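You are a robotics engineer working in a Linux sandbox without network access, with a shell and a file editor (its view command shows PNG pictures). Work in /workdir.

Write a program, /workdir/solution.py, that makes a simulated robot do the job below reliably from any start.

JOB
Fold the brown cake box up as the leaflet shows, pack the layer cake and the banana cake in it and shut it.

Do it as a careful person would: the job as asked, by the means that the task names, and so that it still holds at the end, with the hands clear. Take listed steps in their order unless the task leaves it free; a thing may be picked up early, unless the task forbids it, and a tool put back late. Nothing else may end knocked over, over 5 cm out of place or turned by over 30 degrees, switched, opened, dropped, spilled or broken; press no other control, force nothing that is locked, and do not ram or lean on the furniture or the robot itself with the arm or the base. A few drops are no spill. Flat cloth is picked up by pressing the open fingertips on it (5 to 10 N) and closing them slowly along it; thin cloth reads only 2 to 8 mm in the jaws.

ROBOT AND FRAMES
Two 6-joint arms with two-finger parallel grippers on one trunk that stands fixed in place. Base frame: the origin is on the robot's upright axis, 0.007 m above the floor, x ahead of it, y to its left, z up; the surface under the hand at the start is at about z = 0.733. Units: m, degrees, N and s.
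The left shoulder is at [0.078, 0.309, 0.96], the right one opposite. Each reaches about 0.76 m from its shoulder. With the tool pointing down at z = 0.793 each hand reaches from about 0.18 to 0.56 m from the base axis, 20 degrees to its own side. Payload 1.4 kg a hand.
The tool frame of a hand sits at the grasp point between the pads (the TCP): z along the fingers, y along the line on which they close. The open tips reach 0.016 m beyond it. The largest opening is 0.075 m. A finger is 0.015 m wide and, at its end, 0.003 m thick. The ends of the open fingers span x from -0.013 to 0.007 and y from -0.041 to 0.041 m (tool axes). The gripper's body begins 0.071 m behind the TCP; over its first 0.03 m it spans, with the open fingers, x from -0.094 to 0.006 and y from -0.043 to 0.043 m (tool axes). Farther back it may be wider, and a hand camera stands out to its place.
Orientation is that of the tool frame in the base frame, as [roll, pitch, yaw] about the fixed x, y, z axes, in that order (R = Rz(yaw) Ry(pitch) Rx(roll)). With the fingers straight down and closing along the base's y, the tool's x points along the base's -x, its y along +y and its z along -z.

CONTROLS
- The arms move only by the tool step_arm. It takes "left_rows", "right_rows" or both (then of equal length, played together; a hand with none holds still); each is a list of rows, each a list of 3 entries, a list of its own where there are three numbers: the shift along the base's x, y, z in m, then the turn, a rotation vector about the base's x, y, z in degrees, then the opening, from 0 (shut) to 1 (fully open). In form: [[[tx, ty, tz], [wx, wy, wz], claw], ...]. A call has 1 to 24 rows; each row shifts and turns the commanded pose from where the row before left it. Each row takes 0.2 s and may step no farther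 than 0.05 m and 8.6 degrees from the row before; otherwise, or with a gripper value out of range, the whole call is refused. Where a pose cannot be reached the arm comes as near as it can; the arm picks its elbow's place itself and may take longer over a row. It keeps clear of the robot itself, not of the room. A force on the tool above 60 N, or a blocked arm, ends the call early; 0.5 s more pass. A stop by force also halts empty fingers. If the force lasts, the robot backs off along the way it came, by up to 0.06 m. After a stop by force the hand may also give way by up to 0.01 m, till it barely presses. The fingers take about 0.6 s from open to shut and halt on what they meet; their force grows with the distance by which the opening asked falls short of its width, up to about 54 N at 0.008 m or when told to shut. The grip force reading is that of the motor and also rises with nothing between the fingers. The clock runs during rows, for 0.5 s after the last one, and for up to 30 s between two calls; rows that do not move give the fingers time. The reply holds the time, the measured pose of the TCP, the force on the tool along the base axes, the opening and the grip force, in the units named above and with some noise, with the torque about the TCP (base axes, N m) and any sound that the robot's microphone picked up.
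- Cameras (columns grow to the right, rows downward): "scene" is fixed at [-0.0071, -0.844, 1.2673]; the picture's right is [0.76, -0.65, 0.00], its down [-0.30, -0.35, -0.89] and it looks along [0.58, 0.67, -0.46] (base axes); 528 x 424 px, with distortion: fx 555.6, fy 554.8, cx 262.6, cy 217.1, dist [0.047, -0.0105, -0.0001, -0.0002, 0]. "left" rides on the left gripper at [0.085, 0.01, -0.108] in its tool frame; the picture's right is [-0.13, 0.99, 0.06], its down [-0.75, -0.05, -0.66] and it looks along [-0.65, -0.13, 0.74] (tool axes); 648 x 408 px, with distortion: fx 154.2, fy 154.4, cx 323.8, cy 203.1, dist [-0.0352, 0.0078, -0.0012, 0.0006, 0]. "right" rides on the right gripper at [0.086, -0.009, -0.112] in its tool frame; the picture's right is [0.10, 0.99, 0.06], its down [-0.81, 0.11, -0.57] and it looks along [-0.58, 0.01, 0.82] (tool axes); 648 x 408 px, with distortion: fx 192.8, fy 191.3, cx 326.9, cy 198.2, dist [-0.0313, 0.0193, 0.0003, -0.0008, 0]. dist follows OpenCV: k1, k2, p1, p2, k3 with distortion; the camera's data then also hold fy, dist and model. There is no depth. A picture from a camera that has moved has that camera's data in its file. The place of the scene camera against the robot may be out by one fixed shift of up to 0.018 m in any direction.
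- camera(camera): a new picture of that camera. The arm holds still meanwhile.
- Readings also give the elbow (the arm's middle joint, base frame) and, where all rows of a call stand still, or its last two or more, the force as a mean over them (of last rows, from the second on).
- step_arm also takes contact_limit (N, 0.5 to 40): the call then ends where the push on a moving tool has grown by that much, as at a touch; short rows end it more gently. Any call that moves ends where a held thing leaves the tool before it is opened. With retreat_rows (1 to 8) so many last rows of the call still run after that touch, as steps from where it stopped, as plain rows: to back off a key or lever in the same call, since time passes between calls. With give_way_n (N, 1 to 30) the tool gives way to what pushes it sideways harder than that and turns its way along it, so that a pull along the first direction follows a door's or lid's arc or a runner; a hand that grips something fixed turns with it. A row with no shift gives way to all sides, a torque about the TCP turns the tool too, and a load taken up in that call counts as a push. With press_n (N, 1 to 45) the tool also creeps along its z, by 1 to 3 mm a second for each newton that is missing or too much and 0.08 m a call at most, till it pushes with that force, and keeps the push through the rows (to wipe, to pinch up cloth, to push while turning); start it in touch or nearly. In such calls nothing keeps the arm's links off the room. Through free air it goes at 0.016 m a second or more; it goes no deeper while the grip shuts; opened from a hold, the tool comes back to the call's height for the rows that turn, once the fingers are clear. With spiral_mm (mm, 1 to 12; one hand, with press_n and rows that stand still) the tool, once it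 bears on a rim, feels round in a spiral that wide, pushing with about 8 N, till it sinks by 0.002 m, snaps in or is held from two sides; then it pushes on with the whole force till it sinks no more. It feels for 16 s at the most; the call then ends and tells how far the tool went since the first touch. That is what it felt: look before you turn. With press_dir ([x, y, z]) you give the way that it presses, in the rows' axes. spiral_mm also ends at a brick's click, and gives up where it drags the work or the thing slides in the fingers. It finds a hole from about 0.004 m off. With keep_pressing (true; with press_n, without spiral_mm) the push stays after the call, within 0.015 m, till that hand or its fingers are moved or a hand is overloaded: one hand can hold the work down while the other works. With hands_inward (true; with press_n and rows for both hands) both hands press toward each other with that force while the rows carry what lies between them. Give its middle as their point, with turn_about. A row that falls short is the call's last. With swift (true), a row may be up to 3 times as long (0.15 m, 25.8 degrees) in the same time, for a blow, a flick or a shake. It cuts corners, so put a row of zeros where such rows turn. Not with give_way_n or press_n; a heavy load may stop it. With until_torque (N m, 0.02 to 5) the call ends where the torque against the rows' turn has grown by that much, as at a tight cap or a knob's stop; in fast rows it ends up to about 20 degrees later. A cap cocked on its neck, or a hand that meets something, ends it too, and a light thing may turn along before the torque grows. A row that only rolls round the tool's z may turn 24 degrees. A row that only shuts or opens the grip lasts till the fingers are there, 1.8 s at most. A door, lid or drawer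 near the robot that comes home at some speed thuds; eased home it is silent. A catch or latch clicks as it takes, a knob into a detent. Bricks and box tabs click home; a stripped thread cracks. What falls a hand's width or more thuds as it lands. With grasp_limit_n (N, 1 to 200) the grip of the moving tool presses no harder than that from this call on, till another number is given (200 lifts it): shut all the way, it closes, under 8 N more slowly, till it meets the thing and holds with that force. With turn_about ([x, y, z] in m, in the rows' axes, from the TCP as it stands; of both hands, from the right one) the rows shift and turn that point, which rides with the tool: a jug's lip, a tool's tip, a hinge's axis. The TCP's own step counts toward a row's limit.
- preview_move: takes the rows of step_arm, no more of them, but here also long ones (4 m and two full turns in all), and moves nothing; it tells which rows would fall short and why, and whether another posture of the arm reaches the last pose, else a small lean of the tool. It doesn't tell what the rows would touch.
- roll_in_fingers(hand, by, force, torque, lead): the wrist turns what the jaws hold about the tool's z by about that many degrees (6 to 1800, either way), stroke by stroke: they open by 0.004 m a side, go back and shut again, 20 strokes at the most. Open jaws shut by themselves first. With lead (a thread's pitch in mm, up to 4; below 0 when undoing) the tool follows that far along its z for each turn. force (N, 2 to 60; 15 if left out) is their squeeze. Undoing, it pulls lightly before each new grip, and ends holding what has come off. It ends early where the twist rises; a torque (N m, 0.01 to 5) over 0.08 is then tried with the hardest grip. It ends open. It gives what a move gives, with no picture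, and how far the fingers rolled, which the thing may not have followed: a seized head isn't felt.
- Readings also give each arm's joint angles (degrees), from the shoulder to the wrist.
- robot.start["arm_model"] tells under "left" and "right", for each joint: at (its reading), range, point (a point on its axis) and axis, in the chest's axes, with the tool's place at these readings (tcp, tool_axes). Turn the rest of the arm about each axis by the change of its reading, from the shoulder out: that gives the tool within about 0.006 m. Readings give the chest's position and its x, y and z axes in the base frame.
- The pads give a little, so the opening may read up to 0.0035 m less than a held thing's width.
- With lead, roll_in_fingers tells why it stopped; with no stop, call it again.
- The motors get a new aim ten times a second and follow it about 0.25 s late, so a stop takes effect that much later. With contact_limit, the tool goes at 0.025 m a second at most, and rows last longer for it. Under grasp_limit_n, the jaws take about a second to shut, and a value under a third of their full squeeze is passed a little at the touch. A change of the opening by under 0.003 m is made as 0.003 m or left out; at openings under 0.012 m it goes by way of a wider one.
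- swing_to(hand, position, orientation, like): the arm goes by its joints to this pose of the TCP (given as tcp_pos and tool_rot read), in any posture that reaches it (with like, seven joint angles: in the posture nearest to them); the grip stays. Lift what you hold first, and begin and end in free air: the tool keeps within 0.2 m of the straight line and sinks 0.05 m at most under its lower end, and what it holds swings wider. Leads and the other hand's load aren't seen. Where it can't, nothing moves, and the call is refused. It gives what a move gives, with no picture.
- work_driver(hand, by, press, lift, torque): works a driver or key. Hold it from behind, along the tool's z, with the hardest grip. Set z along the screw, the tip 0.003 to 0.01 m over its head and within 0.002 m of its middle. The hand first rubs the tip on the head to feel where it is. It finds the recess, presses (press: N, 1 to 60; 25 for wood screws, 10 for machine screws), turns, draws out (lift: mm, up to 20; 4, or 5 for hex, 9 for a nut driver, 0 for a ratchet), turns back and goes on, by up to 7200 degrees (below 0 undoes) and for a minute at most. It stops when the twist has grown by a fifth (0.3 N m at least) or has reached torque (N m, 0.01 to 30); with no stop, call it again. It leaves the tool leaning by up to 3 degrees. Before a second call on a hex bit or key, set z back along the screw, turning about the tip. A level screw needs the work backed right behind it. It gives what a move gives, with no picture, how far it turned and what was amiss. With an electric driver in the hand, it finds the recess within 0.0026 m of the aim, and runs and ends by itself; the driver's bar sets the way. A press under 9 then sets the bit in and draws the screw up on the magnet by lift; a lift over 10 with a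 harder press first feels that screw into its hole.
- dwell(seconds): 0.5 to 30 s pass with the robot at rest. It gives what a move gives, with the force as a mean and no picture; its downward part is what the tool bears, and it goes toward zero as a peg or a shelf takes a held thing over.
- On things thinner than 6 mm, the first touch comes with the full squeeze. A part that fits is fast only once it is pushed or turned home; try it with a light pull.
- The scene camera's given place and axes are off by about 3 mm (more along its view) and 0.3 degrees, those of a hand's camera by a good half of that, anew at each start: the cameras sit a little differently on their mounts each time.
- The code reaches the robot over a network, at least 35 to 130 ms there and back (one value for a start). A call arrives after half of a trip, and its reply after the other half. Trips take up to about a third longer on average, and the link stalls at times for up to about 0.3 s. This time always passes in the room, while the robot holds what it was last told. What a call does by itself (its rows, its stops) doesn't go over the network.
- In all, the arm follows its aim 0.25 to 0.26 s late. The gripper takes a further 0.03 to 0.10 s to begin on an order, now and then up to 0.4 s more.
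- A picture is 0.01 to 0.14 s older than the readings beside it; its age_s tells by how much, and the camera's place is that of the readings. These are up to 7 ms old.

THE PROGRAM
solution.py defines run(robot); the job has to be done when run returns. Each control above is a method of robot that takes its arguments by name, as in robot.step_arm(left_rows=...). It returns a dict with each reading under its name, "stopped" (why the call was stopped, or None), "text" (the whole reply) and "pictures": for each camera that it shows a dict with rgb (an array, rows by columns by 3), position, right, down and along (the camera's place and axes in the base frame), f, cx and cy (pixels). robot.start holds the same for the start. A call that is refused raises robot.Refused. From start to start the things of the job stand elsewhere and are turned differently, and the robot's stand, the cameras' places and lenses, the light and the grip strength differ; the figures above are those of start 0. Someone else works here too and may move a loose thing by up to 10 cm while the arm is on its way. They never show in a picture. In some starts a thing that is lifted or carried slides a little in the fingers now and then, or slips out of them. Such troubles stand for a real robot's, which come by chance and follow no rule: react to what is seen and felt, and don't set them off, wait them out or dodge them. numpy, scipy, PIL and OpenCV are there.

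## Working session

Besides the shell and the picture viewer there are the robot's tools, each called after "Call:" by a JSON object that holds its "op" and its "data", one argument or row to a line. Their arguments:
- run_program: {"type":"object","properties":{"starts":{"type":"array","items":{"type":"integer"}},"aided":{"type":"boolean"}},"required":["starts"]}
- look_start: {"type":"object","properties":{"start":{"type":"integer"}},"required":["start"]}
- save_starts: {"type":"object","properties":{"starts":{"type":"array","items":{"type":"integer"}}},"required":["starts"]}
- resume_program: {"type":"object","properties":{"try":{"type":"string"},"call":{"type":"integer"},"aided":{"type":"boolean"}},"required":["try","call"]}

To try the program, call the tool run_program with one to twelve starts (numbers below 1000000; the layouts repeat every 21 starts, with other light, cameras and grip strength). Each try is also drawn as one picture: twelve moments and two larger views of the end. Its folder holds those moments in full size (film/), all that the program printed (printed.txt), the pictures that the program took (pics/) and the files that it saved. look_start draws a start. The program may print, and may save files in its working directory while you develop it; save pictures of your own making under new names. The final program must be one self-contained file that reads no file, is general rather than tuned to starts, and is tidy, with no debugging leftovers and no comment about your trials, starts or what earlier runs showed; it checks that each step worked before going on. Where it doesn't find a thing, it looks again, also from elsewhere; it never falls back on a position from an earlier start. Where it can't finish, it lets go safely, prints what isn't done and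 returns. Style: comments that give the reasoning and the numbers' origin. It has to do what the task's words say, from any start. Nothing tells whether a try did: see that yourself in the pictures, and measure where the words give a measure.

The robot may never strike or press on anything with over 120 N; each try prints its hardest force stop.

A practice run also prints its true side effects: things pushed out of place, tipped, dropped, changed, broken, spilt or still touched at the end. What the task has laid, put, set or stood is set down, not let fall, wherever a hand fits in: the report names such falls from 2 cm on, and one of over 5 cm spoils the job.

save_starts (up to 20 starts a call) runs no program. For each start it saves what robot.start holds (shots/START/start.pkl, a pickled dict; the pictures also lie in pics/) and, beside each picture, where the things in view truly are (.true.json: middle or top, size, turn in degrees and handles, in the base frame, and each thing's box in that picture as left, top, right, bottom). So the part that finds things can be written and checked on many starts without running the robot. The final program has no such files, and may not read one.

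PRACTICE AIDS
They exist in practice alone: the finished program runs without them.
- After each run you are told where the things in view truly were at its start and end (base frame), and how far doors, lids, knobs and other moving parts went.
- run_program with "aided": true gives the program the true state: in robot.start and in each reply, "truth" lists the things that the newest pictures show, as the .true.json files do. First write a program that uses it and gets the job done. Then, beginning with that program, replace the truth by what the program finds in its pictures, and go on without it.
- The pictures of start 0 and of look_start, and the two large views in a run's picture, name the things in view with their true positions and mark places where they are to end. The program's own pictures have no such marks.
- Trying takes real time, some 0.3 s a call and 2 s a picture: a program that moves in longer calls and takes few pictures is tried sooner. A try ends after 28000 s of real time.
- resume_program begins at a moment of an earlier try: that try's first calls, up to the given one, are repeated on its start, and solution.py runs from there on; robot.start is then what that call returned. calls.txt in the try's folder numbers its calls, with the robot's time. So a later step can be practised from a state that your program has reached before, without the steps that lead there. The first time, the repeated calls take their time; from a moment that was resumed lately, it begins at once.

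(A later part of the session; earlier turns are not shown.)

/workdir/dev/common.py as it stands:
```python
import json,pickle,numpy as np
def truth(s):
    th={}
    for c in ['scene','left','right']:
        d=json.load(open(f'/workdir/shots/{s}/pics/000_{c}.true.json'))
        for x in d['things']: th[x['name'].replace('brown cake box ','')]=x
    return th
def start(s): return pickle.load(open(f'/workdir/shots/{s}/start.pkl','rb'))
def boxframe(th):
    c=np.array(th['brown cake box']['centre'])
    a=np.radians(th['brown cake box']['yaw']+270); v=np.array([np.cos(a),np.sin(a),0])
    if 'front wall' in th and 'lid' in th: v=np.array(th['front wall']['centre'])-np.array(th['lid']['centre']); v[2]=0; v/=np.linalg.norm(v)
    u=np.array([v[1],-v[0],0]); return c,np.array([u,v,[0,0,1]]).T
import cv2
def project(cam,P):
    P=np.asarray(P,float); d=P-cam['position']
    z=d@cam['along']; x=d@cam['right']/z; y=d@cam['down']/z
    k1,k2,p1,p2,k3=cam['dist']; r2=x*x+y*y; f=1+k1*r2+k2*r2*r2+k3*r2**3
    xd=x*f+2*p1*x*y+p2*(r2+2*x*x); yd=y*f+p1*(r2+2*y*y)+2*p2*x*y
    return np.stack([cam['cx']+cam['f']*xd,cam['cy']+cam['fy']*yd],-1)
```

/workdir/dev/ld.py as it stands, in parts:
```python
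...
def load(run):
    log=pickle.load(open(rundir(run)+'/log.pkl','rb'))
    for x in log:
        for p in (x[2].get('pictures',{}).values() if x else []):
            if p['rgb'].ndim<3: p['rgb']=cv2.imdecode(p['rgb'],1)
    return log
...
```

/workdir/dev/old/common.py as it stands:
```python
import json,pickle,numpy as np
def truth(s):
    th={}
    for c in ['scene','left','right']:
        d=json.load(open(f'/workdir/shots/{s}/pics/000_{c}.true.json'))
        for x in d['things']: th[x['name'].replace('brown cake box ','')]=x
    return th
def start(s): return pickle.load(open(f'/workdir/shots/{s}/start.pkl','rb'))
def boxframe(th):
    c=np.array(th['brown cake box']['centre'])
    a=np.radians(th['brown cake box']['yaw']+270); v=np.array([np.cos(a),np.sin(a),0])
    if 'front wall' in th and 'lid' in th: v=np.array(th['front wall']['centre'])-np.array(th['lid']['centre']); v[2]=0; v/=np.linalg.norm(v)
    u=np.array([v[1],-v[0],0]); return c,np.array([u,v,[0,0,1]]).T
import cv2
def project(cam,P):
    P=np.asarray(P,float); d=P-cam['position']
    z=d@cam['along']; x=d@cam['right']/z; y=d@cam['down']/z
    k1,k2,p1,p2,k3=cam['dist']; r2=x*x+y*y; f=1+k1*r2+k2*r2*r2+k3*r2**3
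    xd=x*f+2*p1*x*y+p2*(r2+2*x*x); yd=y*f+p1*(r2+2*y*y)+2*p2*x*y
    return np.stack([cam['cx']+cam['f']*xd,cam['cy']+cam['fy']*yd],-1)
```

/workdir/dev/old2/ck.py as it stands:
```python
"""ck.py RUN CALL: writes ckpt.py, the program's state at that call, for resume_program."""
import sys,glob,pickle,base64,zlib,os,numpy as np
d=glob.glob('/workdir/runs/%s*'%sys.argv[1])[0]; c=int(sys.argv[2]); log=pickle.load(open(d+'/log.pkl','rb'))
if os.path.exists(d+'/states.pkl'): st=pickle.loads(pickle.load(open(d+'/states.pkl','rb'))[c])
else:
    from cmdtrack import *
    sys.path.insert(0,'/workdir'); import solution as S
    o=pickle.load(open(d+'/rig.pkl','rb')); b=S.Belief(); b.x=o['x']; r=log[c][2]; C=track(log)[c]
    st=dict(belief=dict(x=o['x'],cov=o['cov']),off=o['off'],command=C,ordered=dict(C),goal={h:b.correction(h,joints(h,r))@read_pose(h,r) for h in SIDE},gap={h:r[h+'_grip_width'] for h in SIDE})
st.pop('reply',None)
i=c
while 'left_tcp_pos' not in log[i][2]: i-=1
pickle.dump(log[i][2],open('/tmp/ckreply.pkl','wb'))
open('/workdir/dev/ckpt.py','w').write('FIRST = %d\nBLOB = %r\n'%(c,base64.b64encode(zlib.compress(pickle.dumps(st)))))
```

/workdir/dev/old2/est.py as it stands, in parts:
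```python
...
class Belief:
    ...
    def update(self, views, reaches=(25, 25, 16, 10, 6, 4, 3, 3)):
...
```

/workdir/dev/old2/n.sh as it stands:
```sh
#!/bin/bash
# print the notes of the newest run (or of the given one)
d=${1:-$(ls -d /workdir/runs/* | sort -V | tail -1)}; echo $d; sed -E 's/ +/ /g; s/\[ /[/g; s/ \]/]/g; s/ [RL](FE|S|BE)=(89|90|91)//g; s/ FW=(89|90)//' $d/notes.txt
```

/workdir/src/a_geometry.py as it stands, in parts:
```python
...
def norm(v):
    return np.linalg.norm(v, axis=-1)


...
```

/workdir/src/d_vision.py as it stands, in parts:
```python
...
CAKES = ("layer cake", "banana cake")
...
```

```bash
cd /workdir && cat src/a_geometry.py src/b_arms.py src/c_blank.py; cat dev/b.sh; cat dev/harness.py; cat dev/x.py
```

```text
"""Folds the cake box, packs the layer cake and the banana cake in it and shuts it.

The blank is the measuring rod: fitting its outline to pictures gives the errors of the arms and cameras, and from
then on the box's place and the angle of every crease. Each step is planned from that state and checked against it.

Units are mm, degrees, N and s. The box's frame has its origin in the middle of the base's card, u pointing away from
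the robot ("near" to "far"), v from the back wall to the front wall, and z up.
"""
import itertools
import re
from contextlib import contextmanager, suppress

import cv2
import numpy as np
from scipy.spatial.transform import Rotation

EX, EY, EZ = np.eye(3)
NONE = np.zeros(3)


class Failed(Exception):
    """A step did not work, and the program has no further way of mending it."""


# ---------------------------------------------------------------- geometry

def sind(degrees):
    return np.sin(np.radians(degrees))


def cosd(degrees):
    return np.cos(np.radians(degrees))


def bearing(x, y):
    return np.degrees(np.arctan2(y, x))


def norm(v):
    return np.linalg.norm(v, axis=-1)


def unit(v):
    v = np.asarray(v, float)
    return v / (norm(v)[..., None] + 1e-12)


def rot(axis, degrees):
    return cv2.Rodrigues(unit(axis) * np.radians(degrees))[0]


def turn_between(A, B):
    """The rotation vector that takes pose A's axes to pose B's."""
    return np.degrees(Rotation.from_matrix(B[:3, :3] @ A[:3, :3].T).as_rotvec())


def pose(R, p=NONE):
    T = np.eye(4)
    T[:3, :3], T[:3, 3] = R, p
    return T


def shift(x, y, z):
    return pose(np.eye(3), (x, y, z))


def twist(x):
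    """A small move from three shifts and three turns."""
    return pose(cv2.Rodrigues(np.radians(x[3:6]))[0], x[:3])


def lying(x, y, z, yaw):
    return pose(rot(EZ, yaw), (x, y, z))


def inv(T):
    return pose(T[:3, :3].T, -T[:3, :3].T @ T[:3, 3])


def apply(T, points):
    return np.asarray(points, float) @ T[:3, :3].T + T[:3, 3]


def blend(A, B, t):
    w = turn_between(A, B)
    return pose(rot(w, t * norm(w)) @ A[:3, :3], A[:3, 3] + t * (B[:3, 3] - A[:3, 3]))


def corners(xs, ys, zs):
    return np.array([(x, y, z) for x in xs for y in ys for z in zs], float)


def climb(score, x, steps, finest):
    """Maximises a score by trying each number up and down, halving the steps down to `finest`."""
    x, steps, best = np.array(x, float), np.array(steps, float), score(x)
    for _ in range(40):
        before = best
        for i in np.flatnonzero(steps >= finest):
            for way in (1, -1):
                y = x.copy()
                y[i] += way * steps[i]
                if (value := score(y)) > best:
                    x, best = y, value
                    break
        if best == before:
            steps /= 2
    return x


# ---------------------------------------------------------------- the arms

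# Link lengths and joint ranges are those of robot.start["arm_model"], the ranges less 2 degrees.
SIDE = {"left": 1, "right": -1}
SHOULDER_OUT, UPPER, FORE, FORE_UP, WRIST = 20, 264, 245, 60, 74
TOOL = np.array([44, 0, 166.3])
LOW = np.array([-148.0, -88, 14, -88, -88, -118])
HIGH = np.array([148.0, 118, 175, 88, 88, 118])
TIP = np.array([0, 0, 16.0])  # the fingers' ends in the tool's frame
JAWS = 75.0
DOWN = np.diag([-1.0, 1, -1])


def foot(hand):
    return np.array([60.0, 300 * SIDE[hand], 960])


def read_joints(hand, reply):
    """The six real joints among the seven readings, with the mirroring of the right arm undone."""
    q, s = reply[hand + "_joint angles"], -SIDE[hand]
    return np.array([s * q[0], q[1], q[3], q[4], s * (q[5] - 90), s * q[6]])


def read_pose(hand, reply):
    R = Rotation.from_euler("xyz", reply[hand + "_tool_rot"], degrees=True).as_matrix()
    return pose(R, 1000 * np.array(reply[hand + "_tcp_pos"]))


def chain(hand, q):
    """The tool's pose, and a point and the direction of each joint's axis."""
    R1 = rot(EZ, q[0])
    R2 = R1 @ rot(EY, q[1])
    R3 = R2 @ rot(EY, q[2])
    R4 = R3 @ rot(EY, q[3])
    R5 = R4 @ rot(EX, q[4])
    R6 = R5 @ rot(EZ, q[5])
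    p1 = foot(hand)
    p2 = p1 + R1[:, 0] * SHOULDER_OUT
    p3 = p2 + R2[:, 2] * UPPER
    p4 = p3 + R3[:, 2] * FORE - R3[:, 0] * FORE_UP
    p5 = p4 + R4[:, 2] * WRIST
    axes = np.array([EZ, R1[:, 1], R1[:, 1], R1[:, 1], R4[:, 0], R5[:, 2]])
    return pose(R6, p5 + R6 @ TOOL), np.array([p1, p2, p3, p4, p5, p5]), axes


def solve(hand, T):
    """The joint angles for a tool pose, with the elbow up and the wrist unflipped."""
    R = T[:3, :3]
    w = T[:3, 3] - R @ TOOL - foot(hand)
    q1 = bearing(w[0], w[1])
    M = rot(EZ, -q1) @ R
    pitch = bearing(M[2, 2], M[0, 2]) % 360
    r = np.hypot(w[0], w[1]) - SHOULDER_OUT - WRIST * sind(pitch)
    z = w[2] - WRIST * cosd(pitch)
    fore = np.hypot(FORE, FORE_UP)
    bend = np.degrees(np.arccos(np.clip((r * r + z * z - UPPER ** 2 - fore ** 2) / (2 * UPPER * fore), -1, 1)))
    q2 = bearing(z, r) - bearing(UPPER + fore * cosd(bend), fore * sind(bend))
    q3 = bend + bearing(FORE, FORE_UP)
    return np.array([q1, q2, q3, pitch - q2 - q3, -np.degrees(np.arcsin(np.clip(M[1, 2], -1, 1))), bearing(M[1, 1], M[1, 0])])


def room(q):
    """Degrees left to the nearest joint stop. A nearly straight elbow counts as one: under 50 degrees, which is
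    a room of 3, the hand can be 10 mm short of its reading."""
    return min((q - LOW).min(), (HIGH - q).min(), (q[2] - 25) / 9)


def aim(z, y):
    """Tool axes with the fingers along z, closing as nearly along y as that allows."""
    z = unit(z)
    y = unit(y - np.dot(y, z) * z)
    return np.column_stack([np.cross(y, z), y, z])


def placed(R, point, at=TIP):
    """The tool pose that puts the tool's point `at` on `point`."""
    return pose(R, point - R @ at)


def fingertip(way, gap, up=0):
    """The inner face of one finger (way +1 or -1 along the tool's y), `up` from its end."""
    return TIP + (0, way * gap / 2, -up)


def hand_shapes(gap):
    """The gripper as convex lumps in the tool's frame: the task's figures, and the taper that the hand's camera shows."""
    finger = np.vstack([corners((-7, 6), (0, 3), [16]), corners([-45], (0, 10), [-28]), corners((-94, 7), (0, 20), (-52, -71))])
    fingers = [(finger + (0, gap / 2, 0)) * (1, way, 1) for way in (1, -1)]
    return fingers + [corners((-94, 8), (-45, 45), (-60, -90)), corners((-75, -13), (-30, 30), (-90, -200))]


CAMERA_LUMP = np.vstack([corners((72, 104), (-24, 24), (-100, -136)), corners([-20], (-6, 6), (-112, -128))])


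def arm_shapes(hand, q):
    """The links as convex lumps in the base frame."""
    _, (_, shoulder, elbow, wrist, knuckle, _), axes = chain(hand, q)
    up = -FORE_UP * (rot(EZ, q[0]) @ rot(EY, q[1] + q[2]))[:, 0]
    ball = unit(corners(*[(-1, 0, 1)] * 3))
    links = [(shoulder, elbow, 50), (elbow, elbow + up, 52), (elbow + up, wrist, 38), (wrist, knuckle, 58)]
    return [np.vstack([a + radius * ball, b + radius * ball]) for a, b, radius in links]


# ---------------------------------------------------------------- the blank

CARD = 3.0
# Where the creases lie on the blank, as measured on pictures of it.
HALF_U, HALF_V, WALL = 91.4, 81.5, 53.0
EAR_V, TOP_V, INNER_V, FLAP_V, WING_U = 78.3, 134.5, 141.3, -287.2, 87.0
LID_V = -TOP_V


def build_blank():
    """Each panel as (parent, a point of its crease, the crease's axis, outline), lying flat. Folding up is positive."""
    def both(*half):
        return [*half] + [(-u, v) for u, v in reversed(half)]
    panels = {
        "base": (None, (0, 0), EX, both((HALF_U, -HALF_V), (HALF_U, HALF_V))),
        "front": ("base", (0, HALF_V), EX, both((92.7, HALF_V), (92.7, TOP_V))),
        "top": ("front", (0, TOP_V), EX, both((89.3, TOP_V), (89.3, INNER_V))),
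        "inner": ("top", (0, INNER_V), EX, both((89, INNER_V), (86.3, 193.2), (67.5, 193.2), (66, 196), (35.5, 196), (34, 193.2))),
        "back": ("base", (0, -HALF_V), -EX, both((92.7, LID_V), (92.7, -HALF_V))),
        "lid": ("back", (0, LID_V), -EX, both((WING_U, FLAP_V), (WING_U, LID_V))),
        "flap": ("lid", (0, FLAP_V), -EX, both((71, -333), (83, FLAP_V))),
    }
    side = [(HALF_U, -EAR_V), (144.8, -EAR_V), (144.8, EAR_V), (HALF_U, EAR_V)]
    ear = [(95, EAR_V), (142.5, EAR_V), (142.5, 119), (133.3, 139.3), (95, 139.3)]
    wing = [(WING_U, -283), (132.2, -264.5), (132.2, -191.5), (120.5, -168.5), (105.5, -150.5), (WING_U, -139.7)]
    for s, end in ((-1, "near "), (1, "far ")):
        panels[end + "side"] = ("base", (s * HALF_U, 0), -s * EY, [(s * u, v) for u, v in side][::s])
        panels[end + "front ear"] = (end + "side", (0, EAR_V), EX, [(s * u, v) for u, v in ear][::s])
        panels[end + "back ear"] = (end + "side", (0, -EAR_V), -EX, [(s * u, -v) for u, v in ear][::-s])
        panels[end + "wing"] = ("lid", (s * WING_U, 0), -s * EY, [(s * u, v) for u, v in wing][::s])
    return {name: (parent, np.array([*at, 0]), axis, np.array([(u, v, 0) for u, v in outline]))
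            for name, (parent, at, axis, outline) in panels.items()}


def edge_marks(outline, spacing=5):
    """Points along an anticlockwise outline, and the outward direction at each."""
    points, outward = [], []
    for a, b in zip(outline, np.roll(outline, -1, 0)):
        n = int(norm(b - a) / spacing)
        points += [a + (b - a) * (i + 0.5) / n for i in range(n)]
        outward += [np.cross(unit(b - a), EZ)] * n
    return np.array(points), np.array(outward)


def finer(outline, spacing=30):
    """The outline with enough corners added to follow a wide lens's distortion."""
    return np.vstack([np.linspace(a, b, 1 + int(norm(b - a) / spacing), endpoint=False)
                      for a, b in zip(outline, np.roll(outline, -1, 0))])


PANELS = build_blank()
CREASES = list(PANELS)[1:]
MARKS = {name: edge_marks(panel[3]) for name, panel in PANELS.items()}
RIMS = {name: finer(panel[3]) for name, panel in PANELS.items()}


def panel_frames(angles):
    """For each panel, the move from its flat place to its folded one, in the box's frame."""
    frames = {"base": np.eye(4)}
    for name in CREASES:
        parent, at, axis, _ = PANELS[name]
        R = rot(axis, angles.get(name, 0.0))
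        frames[name] = frames[parent] @ pose(R, at - R @ at)
    return frames


def outside(name, u, v, gap=0, **angles):
    """Where the blank's point (u, v) of a panel gets to when folded, taken `gap` off the box's outer face."""
    return apply(panel_frames(angles)[name], (u, v, -CARD / 2 - gap))
#!/bin/bash
# b.sh [final | extra files]: builds solution.py, with the development harness unless "final"
cd /workdir/dev; if [ "$1" = final ]; then cat ../src/[a-y]_*.py; else cat ../src/[a-y]_*.py harness.py $@; fi > ../solution.py; python3 -c "import sys; sys.path.insert(0,'..'); import solution"; date +%T

import pickle, traceback, time, sys, base64, zlib
TK = {'near side':'right side','far side':'left side','near front ear':'right front ear','far front ear':'left front ear','near back ear':'right back ear','far back ear':'left back ear',
      'front':'front wall','top':'wall top','inner':'inner wall','back':'back wall','lid':'lid','near wing':'right lid wing','far wing':'left lid wing','flap':'lid flap'}
SH = {k: ''.join(w[0] for w in k.split()) if ' ' in k else k[:2].upper() for k in TK}
class Rec:
    def __init__(self, robot):
        self.r = robot; self.start = robot.start; self.Refused = robot.Refused
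        self.log = [('start', {}, robot.start)]; self.th = {}; self.see(robot.start)
    def see(self, out):
        self.now = {x['name'].replace('brown cake box ', ''): x for x in out.get('truth', [])}; self.th.update(self.now)
    def __getattr__(self, name):
        def f(**kw):
            out = getattr(self.r, name)(**kw); self.see(out)
            small = dict(out, pictures={k: dict(p, rgb=cv2.imencode('.png', np.asarray(p['rgb']))[1]) for k, p in out.get('pictures', {}).items()})
            self.log.append((name, kw, small))
            for l in out['text'].split('\n'):
                if name != 'camera' and not l.startswith(('left_', 'right_', 'chest', 'time_s', 'stops so')) and 'joints allow' not in l:
                    OUT.append('LEFT' if 'left the tool' in l else '{%d %s}' % (call(), re.sub(r'approached as far as the arm can|\(the readings.*|\(1 is at the shoulder\)', '', l)[:150]))
            return out
        return f
NOTES, OUT, STATES, LOOKS, FIRST, BLOB, REC, RIG, OFF, SHOWN, STEP, LAST, MOCK = [], [], {}, {}, 0, None, None, None, np.zeros(4), {}, 0, 99, False
def call(): return FIRST + len(REC.log) - 1
def f0(a): return ','.join('%.0f' % (x + 0.0) for x in np.round(np.ravel(a)) + 0.0)
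def note(*a):
    NOTES.append('[%d] ' % call() + ' '.join(map(str, (*OUT, *a)))); OUT.clear()
def tplace(th):
    b = th['brown cake box']; yaw = (b['yaw'] + 360) % 360 - 180
    return np.r_[np.array(b['centre']) * 1000, yaw]
def tnow(k): return REC.th.get(TK[k], {}).get('now', 0)
def changes():
    o = ['%s=%.0f' % (SH[k], tnow(k)) for k in TK if abs(tnow(k) - SHOWN.get(k, 0)) > 2.5 and not SHOWN.update({k: tnow(k)})]
    b = REC.th.get('brown cake box')
    if b and (abs(tplace(REC.th) - SHOWN.get('box', 0)) > (6, 6, 3, 3)).any(): SHOWN['box'] = tplace(REC.th); o.append('box' + f0(SHOWN['box']) + (' t%d' % b['tilt'] if b['tilt'] else ''))
    for n in CAKES:
        c = REC.th.get(n)
        if c and abs(np.r_[np.array(c['centre']) * 1000, c['tilt']] - SHOWN.get(n, 0)).max() > 4: SHOWN[n] = np.r_[np.array(c['centre']) * 1000, c['tilt']]; o.append(n[:3] + f0(SHOWN[n]))
    return ' '.join(o)
def save():
    STATES[call()] = pickle.dumps(dict(step=STEP, off=OFF, shown=SHOWN, x=RIG.belief.x, cov=RIG.belief.cov, heard=RIG.heard, cakes={k: c.numbers for k, c in RIG.cakes.items()},
                                       hands=[{k: v for k, v in vars(h).items() if k != 'rig'} for h in RIG.hands]))
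def wrap(owner, name, before=None, after=None):
    get, put = (owner.__getitem__, owner.__setitem__) if isinstance(owner, dict) else (lambda n: getattr(owner, n), lambda n, v: setattr(owner, n, v))
    f = get(name)
    def g(*a, **k):
        if before: before(*a, **k)
        try: r = f(*a, **k)
        except Upset as e:
            if not hasattr(e, 'told'): e.told = 1; OUT.append('UPSET(%s %s@%d)' % (e, name, call()))
            raise
        if after: after(r, *a, **k)
        return r
    put(name, g)
def after_track(ok, rig, views):
    e = f0((rig.belief.place - tplace(REC.th) - OFF)[[0, 1, 3]]) if REC.th else f0(rig.belief.place[[0, 1, 3]])
    prior = dict(zip(CREASES, np.sqrt(np.diag(LOOKS[call()][1]))[54:]))
    bad = ['%s~%.0f' % (SH[k], a) for k, a in rig.belief.folds.items() if (abs(a - tnow(k)) > 2.5 or not REC.th) and prior[k] > 2.5]
    OUT.append('<%d %s%s %s>' % (call(), '' if ok else 'FAIL ', f0(100 * np.array(SHARES)), ' '.join([e] + bad)))
SHARES = []
def before_track(rig, views): SHARES.clear(); LOOKS[call()] = (rig.belief.x.copy(), rig.belief.cov.copy())
def order_check(r, h, T, push):
    q = h.ordered; m = min((q - LOW).min(), (HIGH - q).min()); short = norm(chain(h.name, solve(h.name, inv(RIG.belief.correction(h.name, q)) @ T))[0][:3, 3] - (inv(RIG.belief.correction(h.name, q)) @ T)[:3, 3])
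    if m < -2 or short > 2:
        w = [f.name for f in traceback.extract_stack() if f.name not in ('g', 'order_check', 'rows_for', 'play', 'move', 'settle')][-2:]
        k = 'LIMIT(%s J%d' % ('/'.join(w), 1 + np.minimum(q - LOW, HIGH - q).argmin()); v = max(-m, short)
        old = [o for o in OUT if str(o).startswith(k)]
        for o in old: v = max(v, float(o.split()[-1][:-1])); OUT.remove(o)
        OUT.append('%s %.0f)' % (k, v))
def instrument():
    G = globals()
    wrap(Belief, 'fitted', None, lambda r, *a, **k: SHARES.extend(r[1]))
    wrap(Rig, 'track', before_track, after_track); wrap(Rig, 'look', lambda *a, **k: save()); wrap(Hand, 'order', None, order_check); wrap(Hand, 'play')
    wrap(Rig, 'dwell', None, lambda r, rig, s: s > 2 and REC.th and OUT.append('(%s)' % changes()))
    for o, names in ((Crease, 'stroke bend press_over'), (Front, 'swing_up push_up roll_in'),
                     (G, 'hold carry_cake hold_front lift_by_flap stand_back_wall push_lid tuck_flap')):
        for n in names.split(): wrap(o, n, None, lambda r, *a, n=n, **k: OUT.append('%s: %s' % (n, changes())))
    for n in 'fold_up fold_ear slide_box'.split(): wrap(G, n, None, lambda r, *a, n=n, **k: note(changes()))
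    wrap(G, 'lift_gently', None, lambda r, h, w: OUT.append('grip%s %.1f/%.1f %.1fN' % ('R' * int(h.gap == 0), h.width, w, h.squeeze)))
    def cal(r, rig):
        if REC.th: OFF[:] = rig.belief.place - tplace(REC.th)
        OUT.append('cal %s off %s' % (f0(100 * np.array(SHARES[-14:])), f0(OFF)))
    wrap(G, 'calibrate', lambda rig: SHARES.clear(), cal)
    def cakefit(r, *a, **k):
        if sys._getframe(2).f_code.co_name == '<genexpr>': return
        c, q = r; t = REC.th.get(c.name); OUT.append('<%d %s q%.0f %s>' % (call(), c.name[:3], 100 * q, f0(np.r_[c.numbers[:2] - OFF[:2] - 1000 * np.array(t['centre'][:2]), (c.numbers[3] - t['yaw'] + 90) % 180 - 90]) if t else f0(c.numbers)))
    wrap(G, 'fit_cake', None, cakefit)
    wrap(G, 'find_cake', lambda *a: LOOKS.update({call(): (RIG.belief.x.copy(), RIG.belief.cov.copy())}), lambda r, b, v, n, l: r is None and OUT.append('<%d no %s>' % (call(), n[:3])))
    def made(r, rig, robot):
        global RIG; RIG = rig
        if BLOB:
            rig.belief = Belief(ST['x'], ST['cov']); rig.heard = ST['heard']; rig.cakes = {k: Cake(k, *c) for k, c in ST['cakes'].items()}
            for h, v in zip(rig.hands, ST['hands']): vars(h).update(v)
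    wrap(Rig, '__init__', None, made)
    def step(i, name, f):
        def g(rig):
            global STEP; STEP = i; save()
            try: f(rig)
            except Failed as e: note('FAILED', e, changes()); raise
            note(changes(), '#%d done' % i)
        return name, g
    STEPS[:] = [step(i, *s) for i, s in enumerate(STEPS) if STEP <= i <= LAST]
real_run = run
def run(robot):
    global REC, ST, STEP
    REC = Rec(robot)
    if BLOB: ST = pickle.loads(zlib.decompress(base64.b64decode(BLOB))); STEP = ST['step']; OFF[:] = ST['off']; SHOWN.update(ST['shown'])
    instrument()
    try: real_run(REC)
    except Exception:
        e = sys.exc_info(); note('EXC', repr(e[1]), ' < '.join('%s:%d' % (f.name, f.lineno) for f in traceback.extract_tb(e[2])[:0:-1] if f.name != 'g')); print(NOTES[-1][-300:])
    finally:
        note('END', changes(), 'cpu %.0f' % time.process_time())
        if not MOCK: pickle.dump([None] * FIRST + REC.log, open('log.pkl', 'wb')); pickle.dump((STATES, LOOKS), open('states.pkl', 'wb'))
        open('notes.txt', 'w').write('\n'.join(NOTES) + '\n')

def lift_gently(hand, width):
    rig = hand.rig
    def go(gaps, move=0, **k):
        rig.take(rig.robot.step_arm(left_rows=[[[0, 0, move * 1e-3], [0, 0, 0], g / 74.87] for g in gaps], **k)); return '%.1f/%.0f' % (hand.width, hand.squeeze)
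    for a in range(53, 40, -1):
        go([a + 7]); r = go([a])
        if hand.squeeze > 1.8: break
    note('a', a, r)
    V = {'base': lambda: (go([a + 7], grasp_limit_n=200), go([a]))[1],
         'nolimitarg': lambda: (go([a + 7]), go([a]))[1],
         'open3': lambda: (go([a + 3.2]), go([a]))[1],
         'open4': lambda: (go([a + 4]), go([a]))[1],
         'ramp': lambda: (go([a + 12]), go([a + 8, a + 4, a]))[1],
         'twoopen': lambda: (go([a + 7]), go([a + 12]), go([a]))[2],
         'moving': lambda: (go([a + 7], -0.3), go([a], 0.3), go([a]))[2],
         'samecall': lambda: go([a + 7, a]),
         'L4': lambda: (go([a + 7], grasp_limit_n=4), go([a]))[1],
         'L1': lambda: (go([a + 7], grasp_limit_n=1), go([a]))[1],
         'L3-2': lambda: (go([a + 7], grasp_limit_n=3), go([a - 2]))[1],
         'L6': lambda: (go([a + 7], grasp_limit_n=6), go([a]))[1],
         'a+1': lambda: (go([a + 7], grasp_limit_n=200), go([a + 1]))[1],
         'a-1': lambda: (go([a + 7], grasp_limit_n=200), go([a - 1]))[1],
         }
    for name, f in V.items(): note(name, *[f() for _ in range(9)])
    go([70]); raise Failed('experiment over')
```

```bash
cd /workdir && sed -n '/^class Cake/,$p' src/d_vision.py; cat dev/t_grip.py; cat dev/s.py; cat dev/n.sh; ls; ls dev | tr '\n' ' '
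```

```text
class Cake:
    """A cake as a block that lies at x, y, z (its underside) and yaw."""

    def __init__(self, name, x, y, z, yaw, percent=100):
        self.name, self.numbers = name, np.array([x, y, z, yaw, percent], float)
        self.frame, self.size = lying(x, y, z, yaw), CAKE_SIZE * percent / 100

    def rim(self, level=1, margin=0):
        """Its outline in the base frame, at the underside (0) or the top (1)."""
        x, y = self.size[:2] / 2 + margin
        return apply(self.frame, finer(corners((-x, x), (-y, y), [level * self.size[2]])[[0, 1, 3, 2]]))

    def patch(self, view, T, margin=0, boxed=False):
        """The pixels by which it is known: its top, and the banana cake's brown sides too unless they are seen against card."""
        levels = (0.9, 1) if boxed or self.name == "layer cake" else (0.1, 1)
        return view.paint([apply(T, np.vstack([self.rim(level, margin) for level in levels]))], convex=True)


def crust(view):
    """How much redder than card each pixel is."""
    return cv2.GaussianBlur(np.float32(view.hue @ (1, -BROWN[0] / BROWN[1])), (0, 0), 1)


def mottled_patch(view):
    """The banana cake against card: its crust is redder and its slices are yellower. In deep shadow, hue is mere noise."""
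    light, usable = view.rgb.sum(-1), view.clear * (1 - grow(np.uint8(view.hue[..., 0] < -0.12), 2))
    unlike = np.abs(crust(view) - np.median(np.r_[crust(view)[usable > 0], 0]))
    unlike *= np.minimum(1, light / np.average(light, weights=usable + 1e-9)) * usable
    mask = cv2.morphologyEx(np.uint8(unlike > max(0.045, 0.3 * unlike.max())), cv2.MORPH_OPEN, np.ones((2, 2)))
    blobs = cv2.findContours(cv2.morphologyEx(mask, cv2.MORPH_CLOSE, np.ones((5, 5))), cv2.RETR_EXTERNAL, cv2.CHAIN_APPROX_SIMPLE)[0]
    parts = [blob for blob in blobs if cv2.contourArea(blob) >= 0.15 * max(map(cv2.contourArea, blobs))]
    return cv2.fillPoly(0 * mask, [cv2.convexHull(np.vstack(parts))], 1) if parts else mask


def cake_votes(name, view, boxed=False):
    """1 where a pixel has the cake's colour, -1 where it has the ground's. The line is drawn at a third of its depth of hue."""
    if boxed and name == "banana cake":
        return np.float32((2.0 * mottled_patch(view) - 1) * view.clear)
    red, blue = view.hue[..., 0], view.hue[..., 1]
    depth = np.minimum(-red - 0.09, -red - blue - 0.12) if name == "layer cake" else np.minimum(red - blue - 0.18, red)
    return np.float32(np.clip(depth / 0.04, -1, 1) * view.clear)


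def fit_cake(belief, views, cake, steps=(10, 10, 0, 8, 3), boxed=False):
    """The cake moved to where the pictures show it, and how well it stands out there (up to 1)."""
    cameras, votes = [inv(belief.camera(view)) for view in views], []
    for view, T in zip(views, cameras):
        belief.mask_robot(view)
        mouth = view.paint([apply(T @ belief.box, 0.92 * RIMS["base"] + WALL * EZ)])
        view.clear *= mouth if boxed else 1 - grow(belief.silhouette(view, T, belief.frames(belief.x)), 2)
        view.balance(mouth if boxed else cake.patch(view, T, 50) - cake.patch(view, T, 15), 100)
        votes.append(cake_votes(cake.name, view, boxed))

    def total(images, numbers, margin=0):
        patches = [Cake(cake.name, *numbers).patch(view, T, margin, boxed) for view, T in zip(views, cameras)]
        return sum(image[patch > 0].sum() for image, patch in zip(images, patches))

    found = climb(lambda numbers: total(votes, numbers) * (1 - ((numbers[4] - 100) / 30) ** 2), cake.numbers, steps, 0.4)
    clear = [view.clear for view in views]
    inside = total(votes, found) / max(total(clear, found), 150)
    around = (total(votes, found, 12) - total(votes, found)) / max(total(clear, found, 12) - total(clear, found), 100)
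    cake = Cake(cake.name, *found)
    if cake.name == "banana cake" and inside > 0:  # with its slices it is mottled, unlike a drawn box or a brown floor
        tones = np.concatenate([crust(view)[cake.patch(view, T, 0, boxed) * view.clear > 0] for view, T in zip(views, cameras)])
        inside = min(inside, np.ptp(np.percentile(tones, (20, 90))) / 0.11)
    return cake, min(inside, -around)


def find_cake(belief, views, name, least):
    """The cake on the table, from pictures that overlook it; None if they don't show all of it."""
    table, votes, voters = belief.place[2] - CARD / 2, 0, 1
    for view in views:
        T = inv(belief.camera(view))
        belief.mask_robot(view)
        view.clear *= 1 - grow(belief.silhouette(view, T, belief.frames(belief.x)), 2)
        view.balance(view.paint([apply(T, TABLE_MIDDLE)]), 100)
        vote, seen = from_above(belief, view, cake_votes(name, view), table + CAKE_SIZE[2])
        votes, voters = votes + vote * seen, voters + seen
    places = slide(votes / voters, [Cake(name, 0, 0, 0, 0).rim()], 3, (np.abs(GRID[..., :2] - (530, 100)) < (230, 500)).all(-1))
    cake, quality = max((fit_cake(belief, views, Cake(name, x, y, table, yaw)) for x, y, yaw in places), key=lambda fit: fit[1])
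    shown = np.any([view.shows(apply(inv(belief.camera(view)), cake.rim())) for view in views], 0)
    return cake if quality > least and shown.mean() > least + 0.2 else None
from ld import *
run,a,b=sys.argv[1:4]; L=load(run); th={}; out=[]
for i,x in enumerate(L[:int(b)]):
    if not x: continue
    n,k,r=x; th.update({x['name']:x for x in r.get('truth',[])})
    if i<int(a) or 'left_rows' not in k: continue
    g=k['left_rows'][-1][2]*75; dz=sum(row[0][2] for row in k['left_rows'])*1000
    out.append('%d:%.1f>%.1f/%.1fN%s%s%s'%(i,g,r['left_grip_width']*1e3,r['left_grip_force'],' dz%.0f z%.0f'%(dz,1000*th[(sys.argv+['layer cake'])[4]]['centre'][2]) if abs(dz)>6 else '',' '+str(r.get('heard')) if r.get('heard') else '', ' STOP' if r['stopped'] else ''))
print([th[c]['size'] for c in CAKES]); print('  '.join(out))
"""s.py RUN...: what was unusual in these runs, in short"""
import sys,glob,re
for d in [d for r in sys.argv[1:] for d in sorted(glob.glob('/workdir/runs/%s*'%r))]:
    t=re.sub(r'\s+',' ',open(d+'/notes.txt').read()); o=[]
    for m in re.finditer(r'cal [\d,]* off \S+|UPSET\(.*?\)|LIMIT\(.*?\)|\{.*?\}|<.*?>|FAILED.{0,45}|EXC.{0,200}|(stroke|bend|press_over|roll_in|push_up|tuck_flap|lift_by_flap|carry_cake): ((?:\w+=-?\d+ |\w{3}\d+,\S+ )*)',t):
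        s=m[0]
        if s[0]=='<':
            w=s[1:-1].split()
            if w[1]=='no' or w[1]=='FAIL': o.append(s); continue
            if w[1] in('lay','ban'):
                if 0<int(w[2][1:])<50: o.append(s)
                continue
            sh=list(map(int,w[1].split(','))); e=[abs(int(x)) for x in w[2].split(',')]
            if len(sh)>2 or sh[0]<75 or 4<max(e)<200: o.append(s)
        elif s[0]=='{': o.append('click' if 'click, click' in s else s[:110])
        elif s.startswith('cal'): o.append('cal%d %s'%(min(map(int,s.split()[1].split(','))),s.split()[3]))
        elif m[1]: a=re.search(r'=(-?\d+)',m[2]); o.append({'stroke':'s','bend':'U','press_over':'P'}[m[1]]+(a[1] if a else '-') if m[1] in('stroke','bend','press_over') else m[1][:4]+':'+m[2].strip())
    end=dict(re.findall(r'(\w+)=(-?\d+)',t))
    print('==',d.split('/')[-1],*o,'|',re.findall(r'#\d',t)[-1:],*['%s%s'%kv for kv in end.items()])
#!/bin/bash
# n.sh RUN...: the notes of these runs
for r in "$@"; do d=$(ls -d /workdir/runs/$r*); echo "== ${d##*/}"; sed -E 's/ +/ /g' $d/notes.txt; done
dev
pics
runs
shots
solution.py
src
start0
b.sh ck.py ckpt.py common.py ed.py harness.py ld.py lg.py mock.py mocks.sh mont.py n.sh old old2 ov.py ov2.py pic.py py s.py st.py t_boxed.py t_cake.py t_cal.py t_col.py t_err.py t_find.py t_g3.py t_g4.py t_grasp.py t_grip.py t_grip2.py t_shape.py t_sig.py t_survey.py t_top.py t_track.py t_x.py tab.py top.py tr.py trb.py x.py 
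```

```bash
cd /workdir/dev && cat ld.py | head -30; ./n.sh 057 | cut -c1-260; ./py t_grip.py 055_start8 40 80; cat ck.py
```

```text
import glob,pickle,json,sys,time
for f in sorted(glob.glob('/workdir/src/[a-y]_*.py')): exec(compile(open(f).read(),f,'exec'))
np.set_printoptions(precision=1,suppress=True,linewidth=200)
def rundir(run): return sorted(glob.glob('/workdir/runs/%s*'%('' if run=='.' else run)),key=lambda s:int(s.split('/')[-1].split('_')[0]))[-1]
def load(run):
    log=pickle.load(open(rundir(run)+'/log.pkl','rb'))
    for x in log:
        for p in (x[2].get('pictures',{}).values() if x else []):
            if p['rgb'].ndim<3: p['rgb']=cv2.imdecode(p['rgb'],1)
    return log
def reading(log,i):
    while 'left_tcp_pos' not in log[i][2]: i-=1
    return log[i][2]
def sheet(ims,nc=2,name='/tmp/a.png'):
    H=max(i.shape[0] for i in ims); W=max(i.shape[1] for i in ims); nc=min(nc,len(ims)); out=np.zeros((H*((len(ims)+nc-1)//nc),W*nc,3),np.uint8)
    for k,i in enumerate(ims): out[k//nc*H:k//nc*H+i.shape[0],k%nc*W:k%nc*W+i.shape[1]]=i
    cv2.imwrite(name,out)
from common import truth,start,boxframe
import common
TK = {'near side':'right side','far side':'left side','near front ear':'right front ear','far front ear':'left front ear','near back ear':'right back ear','far back ear':'left back ear',
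      'front':'front wall','top':'wall top','inner':'inner wall','back':'back wall','lid':'lid','near wing':'right lid wing','far wing':'left lid wing','flap':'lid flap'}
def tplace(th):
    b = th['brown cake box']; yaw = (b['yaw'] + 360) % 360 - 180
    pts = [(np.array(th[k]['pivot']) - b['centre'], a) for k, a in (('left side', 0), ('front wall', 90), ('right side', 180), ('back wall', 270)) if k in th]
    d = [((bearing(p[0], p[1]) - a - yaw + 180) % 360 - 180) for p, a in pts]
    return np.r_[np.array(b['centre']) * 1000, yaw + np.clip(np.sum(d) / (len(d) + 1),-.5,.5)]
def overlay(b,v,label=''):
    im=np.clip(v.rgb[...,::-1]*(0.55+0.45*v.clear[...,None]),0,255).astype(np.uint8).copy(); T=inv(b.camera(v)); fr=b.frames(b.x)
    for n in PANELS: cv2.polylines(im,[np.int32(16*v.project(apply(T@fr[n],RIMS[n])))],True,(255,120,0),1,cv2.LINE_AA,4)
    for p in b.outline(v,T,fr)[2]: cv2.circle(im,tuple(np.int32(16*p)),16,(0,255,0),-1,cv2.LINE_AA,4)
== 057_start9
[65] <39 no ban> <46 lay q89 -2,2,1> a 47 47.6/3
[83] base 46.6/8 46.5/8 46.5/8 46.5/9 46.5/8 46.5/8 46.5/8 46.5/8 46.5/8
[101] nolimitarg 46.5/9 46.5/9 46.5/9 46.5/8 46.5/8 46.4/9 46.4/9 46.4/8 46.4/8
[119] open3 46.4/8 46.4/8 46.4/8 46.4/8 46.4/8 46.4/8 46.4/9 46.4/9 46.4/8
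[137] open4 46.4/9 46.4/8 46.4/9 46.4/8 46.4/9 46.4/10 46.4/9 46.4/9 46.4/8
[155] ramp 46.4/9 46.4/8 46.4/9 46.4/9 46.4/9 46.4/8 46.4/9 46.4/8 46.4/9
[182] twoopen 46.4/9 46.4/9 46.4/9 46.4/8 46.4/9 46.4/9 46.4/9 46.4/8 46.4/8
[209] {190 heard: crack} moving 46.4/9 46.4/9 47.4/0 47.4/0 47.4/0 47.4/0 47.4/0 47.4/0 47.4/0
[218] samecall 47.2/0 47.2/0 47.2/0 47.2/0 47.2/0 47.2/0 47.2/0 47.2/0 47.2/0
[236] L4 48.2/0 48.2/0 48.3/0 45.6/0 47.6/0 47.6/0 47.6/0 47.6/0 47.7/0
[254] L1 47.7/0 47.7/0 46.7/0 44.8/0 44.8/0 46.7/0 44.8/0 44.9/0 44.9/0
[272] L3-2 44.9/0 44.9/0 44.9/0 44.9/0 44.0/0 45.0/0 45.0/0 44.0/0 45.0/0
[290] L6 47.0/0 48.0/0 47.0/0 48.4/0 48.7/0 47.9/0 47.9/0 46.7/0 47.9/0
[308] a+1 47.9/0 47.9/0 47.9/0 47.9/0 47.9/0 47.9/0 47.9/0 47.9/0 47.9/0
[326] a-1 45.8/0 45.8/0 45.8/0 45.8/0 45.8/0 45.8/0 45.8/0 45.8/0 45.8/0
[327] FAILED experiment over 
[338] END cpu 5
[[0.117, 0.044, 0.031], [0.117, 0.044, 0.031]]
40:75.0>75.0/0.0N dz-128 z748  41:75.0>75.0/0.0N  42:75.0>75.0/0.1N dz-32 z748  44:69.6>70.0/0.1N  45:69.6>70.0/0.1N dz-7 z748  46:69.6>70.0/0.0N dz-12 z748  47:69.6>70.0/0.1N dz-8 z748  48:69.6>70.0/0.1N dz-8 z748  49:55.6>56.0/0.1N  50:48.6>49.0/0.0N  51:55.1>55.0/0.0N  52:48.1>48.0/0.1N  53:54.6>55.0/0.1N  54:47.6>48.0/0.2N  55:54.1>54.0/0.0N  56:47.1>47.0/0.1N  57:53.6>54.0/0.2N  58:46.6>47.0/0.1N  59:53.1>53.0/0.1N  60:46.1>46.0/0.0N  61:52.6>53.0/0.1N  62:45.6>46.0/0.1N  63:52.1>52.0/0.0N  64:45.1>45.1/0.2N  65:51.6>52.1/0.1N  66:44.6>44.2/0.7N  67:51.1>51.2/0.1N  68:44.1>44.2/0.0N  69:50.6>50.2/0.0N  70:43.6>43.4/1.0N  71:50.6>50.4/0.1N  72:43.1>43.4/0.0N crack  73:50.6>50.4/0.1N  74:42.6>42.4/0.0N  75:50.6>50.4/0.0N  76:42.1>42.4/0.0N  77:50.6>50.4/0.0N  78:41.6>41.4/0.0N  79:50.6>50.4/0.1N
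"""ck.py RUN CALL [LAST]: writes ckpt.py with the program's last saved state up to that call."""
import sys,glob,pickle,base64,zlib
d=glob.glob('/workdir/runs/%s*'%sys.argv[1])[0]; S=pickle.load(open(d+'/states.pkl','rb'))[0]; c=max(k for k in S if k<=int(sys.argv[2])); print(d,c,'step',pickle.loads(S[c])['step'])
open('/workdir/dev/ckpt.py','w').write('FIRST = %d\nLAST = %s\nBLOB = %r\n'%(c,(sys.argv+['99'])[3],base64.b64encode(zlib.compress(S[c]))))
```

```bash
cd /workdir/dev && cat > t_g5.py <<'E'
from ld import *
import os
for d in sorted(glob.glob('/workdir/runs/0[45]*')):
    if not os.path.exists(d+'/log.pkl') or d.split('/')[-1][:3] in ('057',): continue
    L=pickle.load(open(d+'/log.pkl','rb')); th={}; out=[]; lim=200; last=None
    for i,x in enumerate(L):
        if not x: continue
        n,k,r=x; th.update({x['name']:x for x in r.get('truth',[])})
        if 'left_rows' not in k: continue
        lim=k.get('grasp_limit_n',lim); g=k['left_rows'][-1][2]*75
        p=np.array(r['left_tcp_pos']); near=[c for c in CAKES if c in th and norm(p-th[c]['centre'])<0.045 and abs(p[2]-th[c]['centre'][2])<.02]
        if near and last is not None and g<last-2 and (r['left_grip_force']>0.6 or r.get('heard')):
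            out.append('%d%s L%d %.1f>%.1f/%.1f%s'%(i,near[0][0],lim,g,r['left_grip_width']*1e3,r['left_grip_force'],' '+str(r.get('heard')) if r.get('heard') else ''))
        last=g
    if out: print(d.split('/')[-1],[th[c]['size'][1] for c in CAKES],' | '.join(out[:14]).replace(' L200',''))
E
./py t_g5.py
```

```text
040_start5 [0.044, 0.044] 389l L3 0.0>43.5/6.9
043_start5 [0.044, 0.044] 69l L3 0.0>43.7/4.9
043_start7 [0.047, 0.047] 46b L3 0.0>46.5/3.0 | 69l L3 0.0>46.5/2.6
044_start0 [0.047, 0.047] 46l L3 0.0>56.3/2.3 | 74b L3 0.0>46.2/6.7
044_start5 [0.044, 0.044] 68l L3 0.0>43.5/5.7 | 641l L3 0.0>44.2/6.4 | 668b L3 0.0>43.5/6.8
044_start7 [0.047, 0.047] 43b L3 0.0>46.5/2.3 | 62l L3 0.0>46.5/2.3
045_start7 [0.047, 0.047] 631l L3 0.0>46.5/2.6 | 655b L3 0.0>45.5/2.8
047_start0 [0.047, 0.047] 46l L3 0.0>53.6/2.6
047_start1 [0.048, 0.048] 50l L3 0.0>47.2/7.4 | 74b L3 0.0>47.6/3.5
047_start2 [0.049, 0.049] 67b L3 0.0>48.4/6.6
047_start3 [0.043, 0.043] 46l L3 0.0>42.8/4.3 | 67b L3 0.0>42.7/6.5
047_start4 [0.045, 0.045] 49l L3 0.0>49.0/4.3 | 72b L3 0.0>43.0/5.5 | 729l L3 0.0>42.6/4.3 | 756b L3 0.0>43.0/5.4
047_start6 [0.046, 0.046] 53l L3 0.0>43.9/8.1 | 82l L3 0.0>43.3/6.6 | 109l L3 0.0>43.5/7.4 | 138l L3 0.0>43.5/6.4 | 166l L3 0.0>43.9/4.5 | 199l L3 0.0>43.3/6.9 | 228l L3 0.0>43.7/5.2
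048_start0 [0.047, 0.047] 45b L1 0.0>45.8/19.7 | 51b L1 0.0>45.8/4.9 | 57b L1 0.0>45.5/4.2 | 63b L1 0.0>45.5/5.0 | 69b L1 0.0>47.3/3.0 | 75b L1 0.0>45.8/3.3 | 81b L1 0.0>46.9/0.7 | 87b L1 0.0>44.8/4.7 | 93b L1 0.0>45.1/2.7 | 99b L1 0.0>44.1/5.7 | 105b L1 0.0>44.8/3.1 | 111b L1 0.0>44.4/3.9 | 117b L1 0.0>45.1/3.8 | 123b L1 0.0>44.8/2.7
049_start4 [0.045, 0.045] 44l 50.0>50.4/2.3 | 108l 46.0>45.7/0.7 | 110l 40.0>40.0/1.6 | 118l 39.0>38.1/6.3 | 176b 41.0>42.0/8.6 | 183b 43.0>43.3/0.0 crack
050_start1 [0.048, 0.048] 49l L1 0.0>47.6/3.3 | 51l L1 0.0>47.6/5.5 | 53l L1 0.0>47.2/6.2 | 55l L1 0.0>47.2/6.2 | 57l L1 0.0>47.6/2.3 | 59l L1 0.0>48.0/1.0 | 61l L1 0.0>47.6/4.0 | 63l L1 0.0>48.0/1.5 | 65l L1 0.0>47.6/3.9 | 67l L1 0.0>47.2/5.8 | 69l L1 0.0>47.2/6.1 | 71l L1 0.0>47.2/6.3 | 73l L1 0.0>47.2/6.1 | 75l L1 0.0>47.2/5.5
050_start4 [0.045, 0.045] 47l L1 0.0>47.5/7.4 | 49l L1 0.0>48.4/4.0 | 51l L1 0.0>49.6/1.4 | 53l L1 0.0>49.8/0.9 | 57l L1 0.0>49.3/2.4 | 59l L1 0.0>49.6/1.7 | 61l L1 0.0>49.9/1.4 | 63l L1 0.0>49.3/1.8 | 65l L1 0.0>48.8/2.9 | 67l L1 0.0>48.6/3.5 | 69l L1 0.0>49.2/3.2 | 71l L1 0.0>50.4/1.2 | 73l L1 0.0>50.5/0.9 | 77l L1 0.0>50.8/0.8
050_start5 [0.044, 0.044] 44l L1 0.0>43.9/5.3 | 46l L1 0.0>43.9/5.2 | 48l L1 0.0>43.9/4.7 | 50l L1 0.0>44.0/1.7 | 52l L1 0.0>43.3/19.2 | 54l L1 0.0>43.7/5.7 | 56l L1 0.0>43.3/18.4 | 58l L1 0.0>43.7/4.8 | 60l L1 0.0>43.9/1.5 | 62l L1 0.0>43.7/5.3 | 64l L1 0.0>43.7/5.5 | 66l L1 0.0>43.9/1.4 | 68l L1 0.0>43.7/5.0 | 70l L1 0.0>43.7/5.8
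050_start7 [0.047, 0.047] 55l 46.0>46.5/2.3 | 57l 46.0>46.2/3.8 | 59l 46.0>45.5/8.9 | 61l 46.0>46.2/3.4 | 63l 46.0>45.5/9.4 | 65l 46.0>46.2/3.4 | 67l 46.0>45.5/9.1 | 69l 46.0>46.2/3.1 | 71l 46.0>45.5/9.1 | 73l 46.0>46.2/3.7 | 75l 46.0>45.5/8.7 | 77l 46.0>46.2/3.4 | 79l 46.0>45.5/9.5 | 81l 46.0>46.2/3.4
051_start0 [0.047, 0.047] 48l 52.3>52.8/5.0 | 49l L1 0.0>52.8/5.6 | 72l L1 0.0>47.6/7.2 | 107b 47.3>47.3/0.9 | 109b 46.8>47.3/0.9 | 111b 46.3>46.9/2.6 | 747l 46.1>46.2/0.7 | 751l 45.1>45.5/2.6 | 755l 44.6>45.1/3.7 | 795b 47.3>47.3/1.4 | 797b 46.8>45.8/8.2
051_start1 [0.048, 0.048] 53l 48.3>48.0/0.8 | 57l 47.3>47.6/2.3 | 91b 48.0>48.0/2.0 | 95b 47.5>46.8/10.8 | 751l 47.7>46.8/9.7 | 793b 48.0>48.0/0.8 | 795b 47.5>46.8/9.9
051_start2 [0.049, 0.049] 88b 49.2>49.2/0.8 | 90b 48.7>48.0/10.8
051_start3 [0.043, 0.043] 72l L1 0.0>47.0/5.1 | 121l L1 0.0>48.8/3.7 | 148l 45.2>45.1/0.9 | 156l 43.2>43.4/1.1 | 158l 42.7>43.0/3.7 | 200b 42.9>43.1/2.1
053_start2 [0.049, 0.049] 800l 49.3>49.2/0.8 | 802l 48.8>49.2/0.8 | 804l 48.3>48.0/11.7 | 846b 48.5>48.8/3.6
054_start2 [0.049, 0.049] 808l 48.8>49.0/1.2 | 810l 48.3>48.8/3.6 | 848l 49.3>49.2/0.8 | 852l 48.3>48.0/12.0 | 900b 48.8>49.2/1.4 | 902b 48.3>48.8/4.2
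055_start0 [0.047, 0.047] 50l L1 0.0>50.4/5.7 | 85l 46.8>46.9/2.2 | 90l 46.3>46.5/3.3 | 132l 46.8>45.8/8.7 | 178l 47.3>47.3/1.4 | 180l 46.8>47.3/0.7 | 182l 46.3>46.9/3.2 | 223l 47.1>47.3/2.1 | 268l 47.5>47.3/1.1 | 270l 47.0>47.3/0.9 | 272l 46.5>46.9/2.3 | 317l 47.3>47.3/1.1 | 321l 46.3>46.5/3.2 | 365l 47.2>47.3/0.7
055_start3 [0.043, 0.043] 69l 43.2>43.1/1.0 | 73l 42.2>42.1/11.5 | 110b 45.2>45.1/0.8 | 118b 43.2>43.4/1.1 | 120b 42.7>43.0/3.0 | 680l 44.4>44.2/0.7 | 688l 42.4>38.9/33.9 | 697l 40.4>40.6/2.9 | 745b 45.1>44.9/1.0 | 755b 42.6>42.8/3.0
055_start5 [0.044, 0.044] 94l 43.4>43.9/3.6
055_start6 [0.046, 0.046] 67l 46.4>46.2/0.9 | 71l 45.4>45.6/2.4 | 76l 44.9>45.0/3.0
055_start8 [0.044, 0.044] 66l 44.6>44.2/0.7 | 70l 43.6>43.4/1.0 | 72l 43.1>43.4/0.0 crack | 145l 38.6>38.8/1.1 | 147l 38.0>38.2/2.8 | 219l 38.4>38.4/0.8 | 274l 37.7>38.0/2.3 | 976l 38.4>38.3/1.1 | 978l 37.9>37.0/8.7 | 1037b 42.9>43.1/1.5 | 1039b 42.4>42.7/2.8
055_start9 [0.048, 0.048] 65l 47.3>47.4/2.1 | 685l 48.0>47.9/0.9 | 689l 47.0>47.4/2.5 | 738b 47.2>47.4/1.8 | 740b 46.7>47.1/3.6
```

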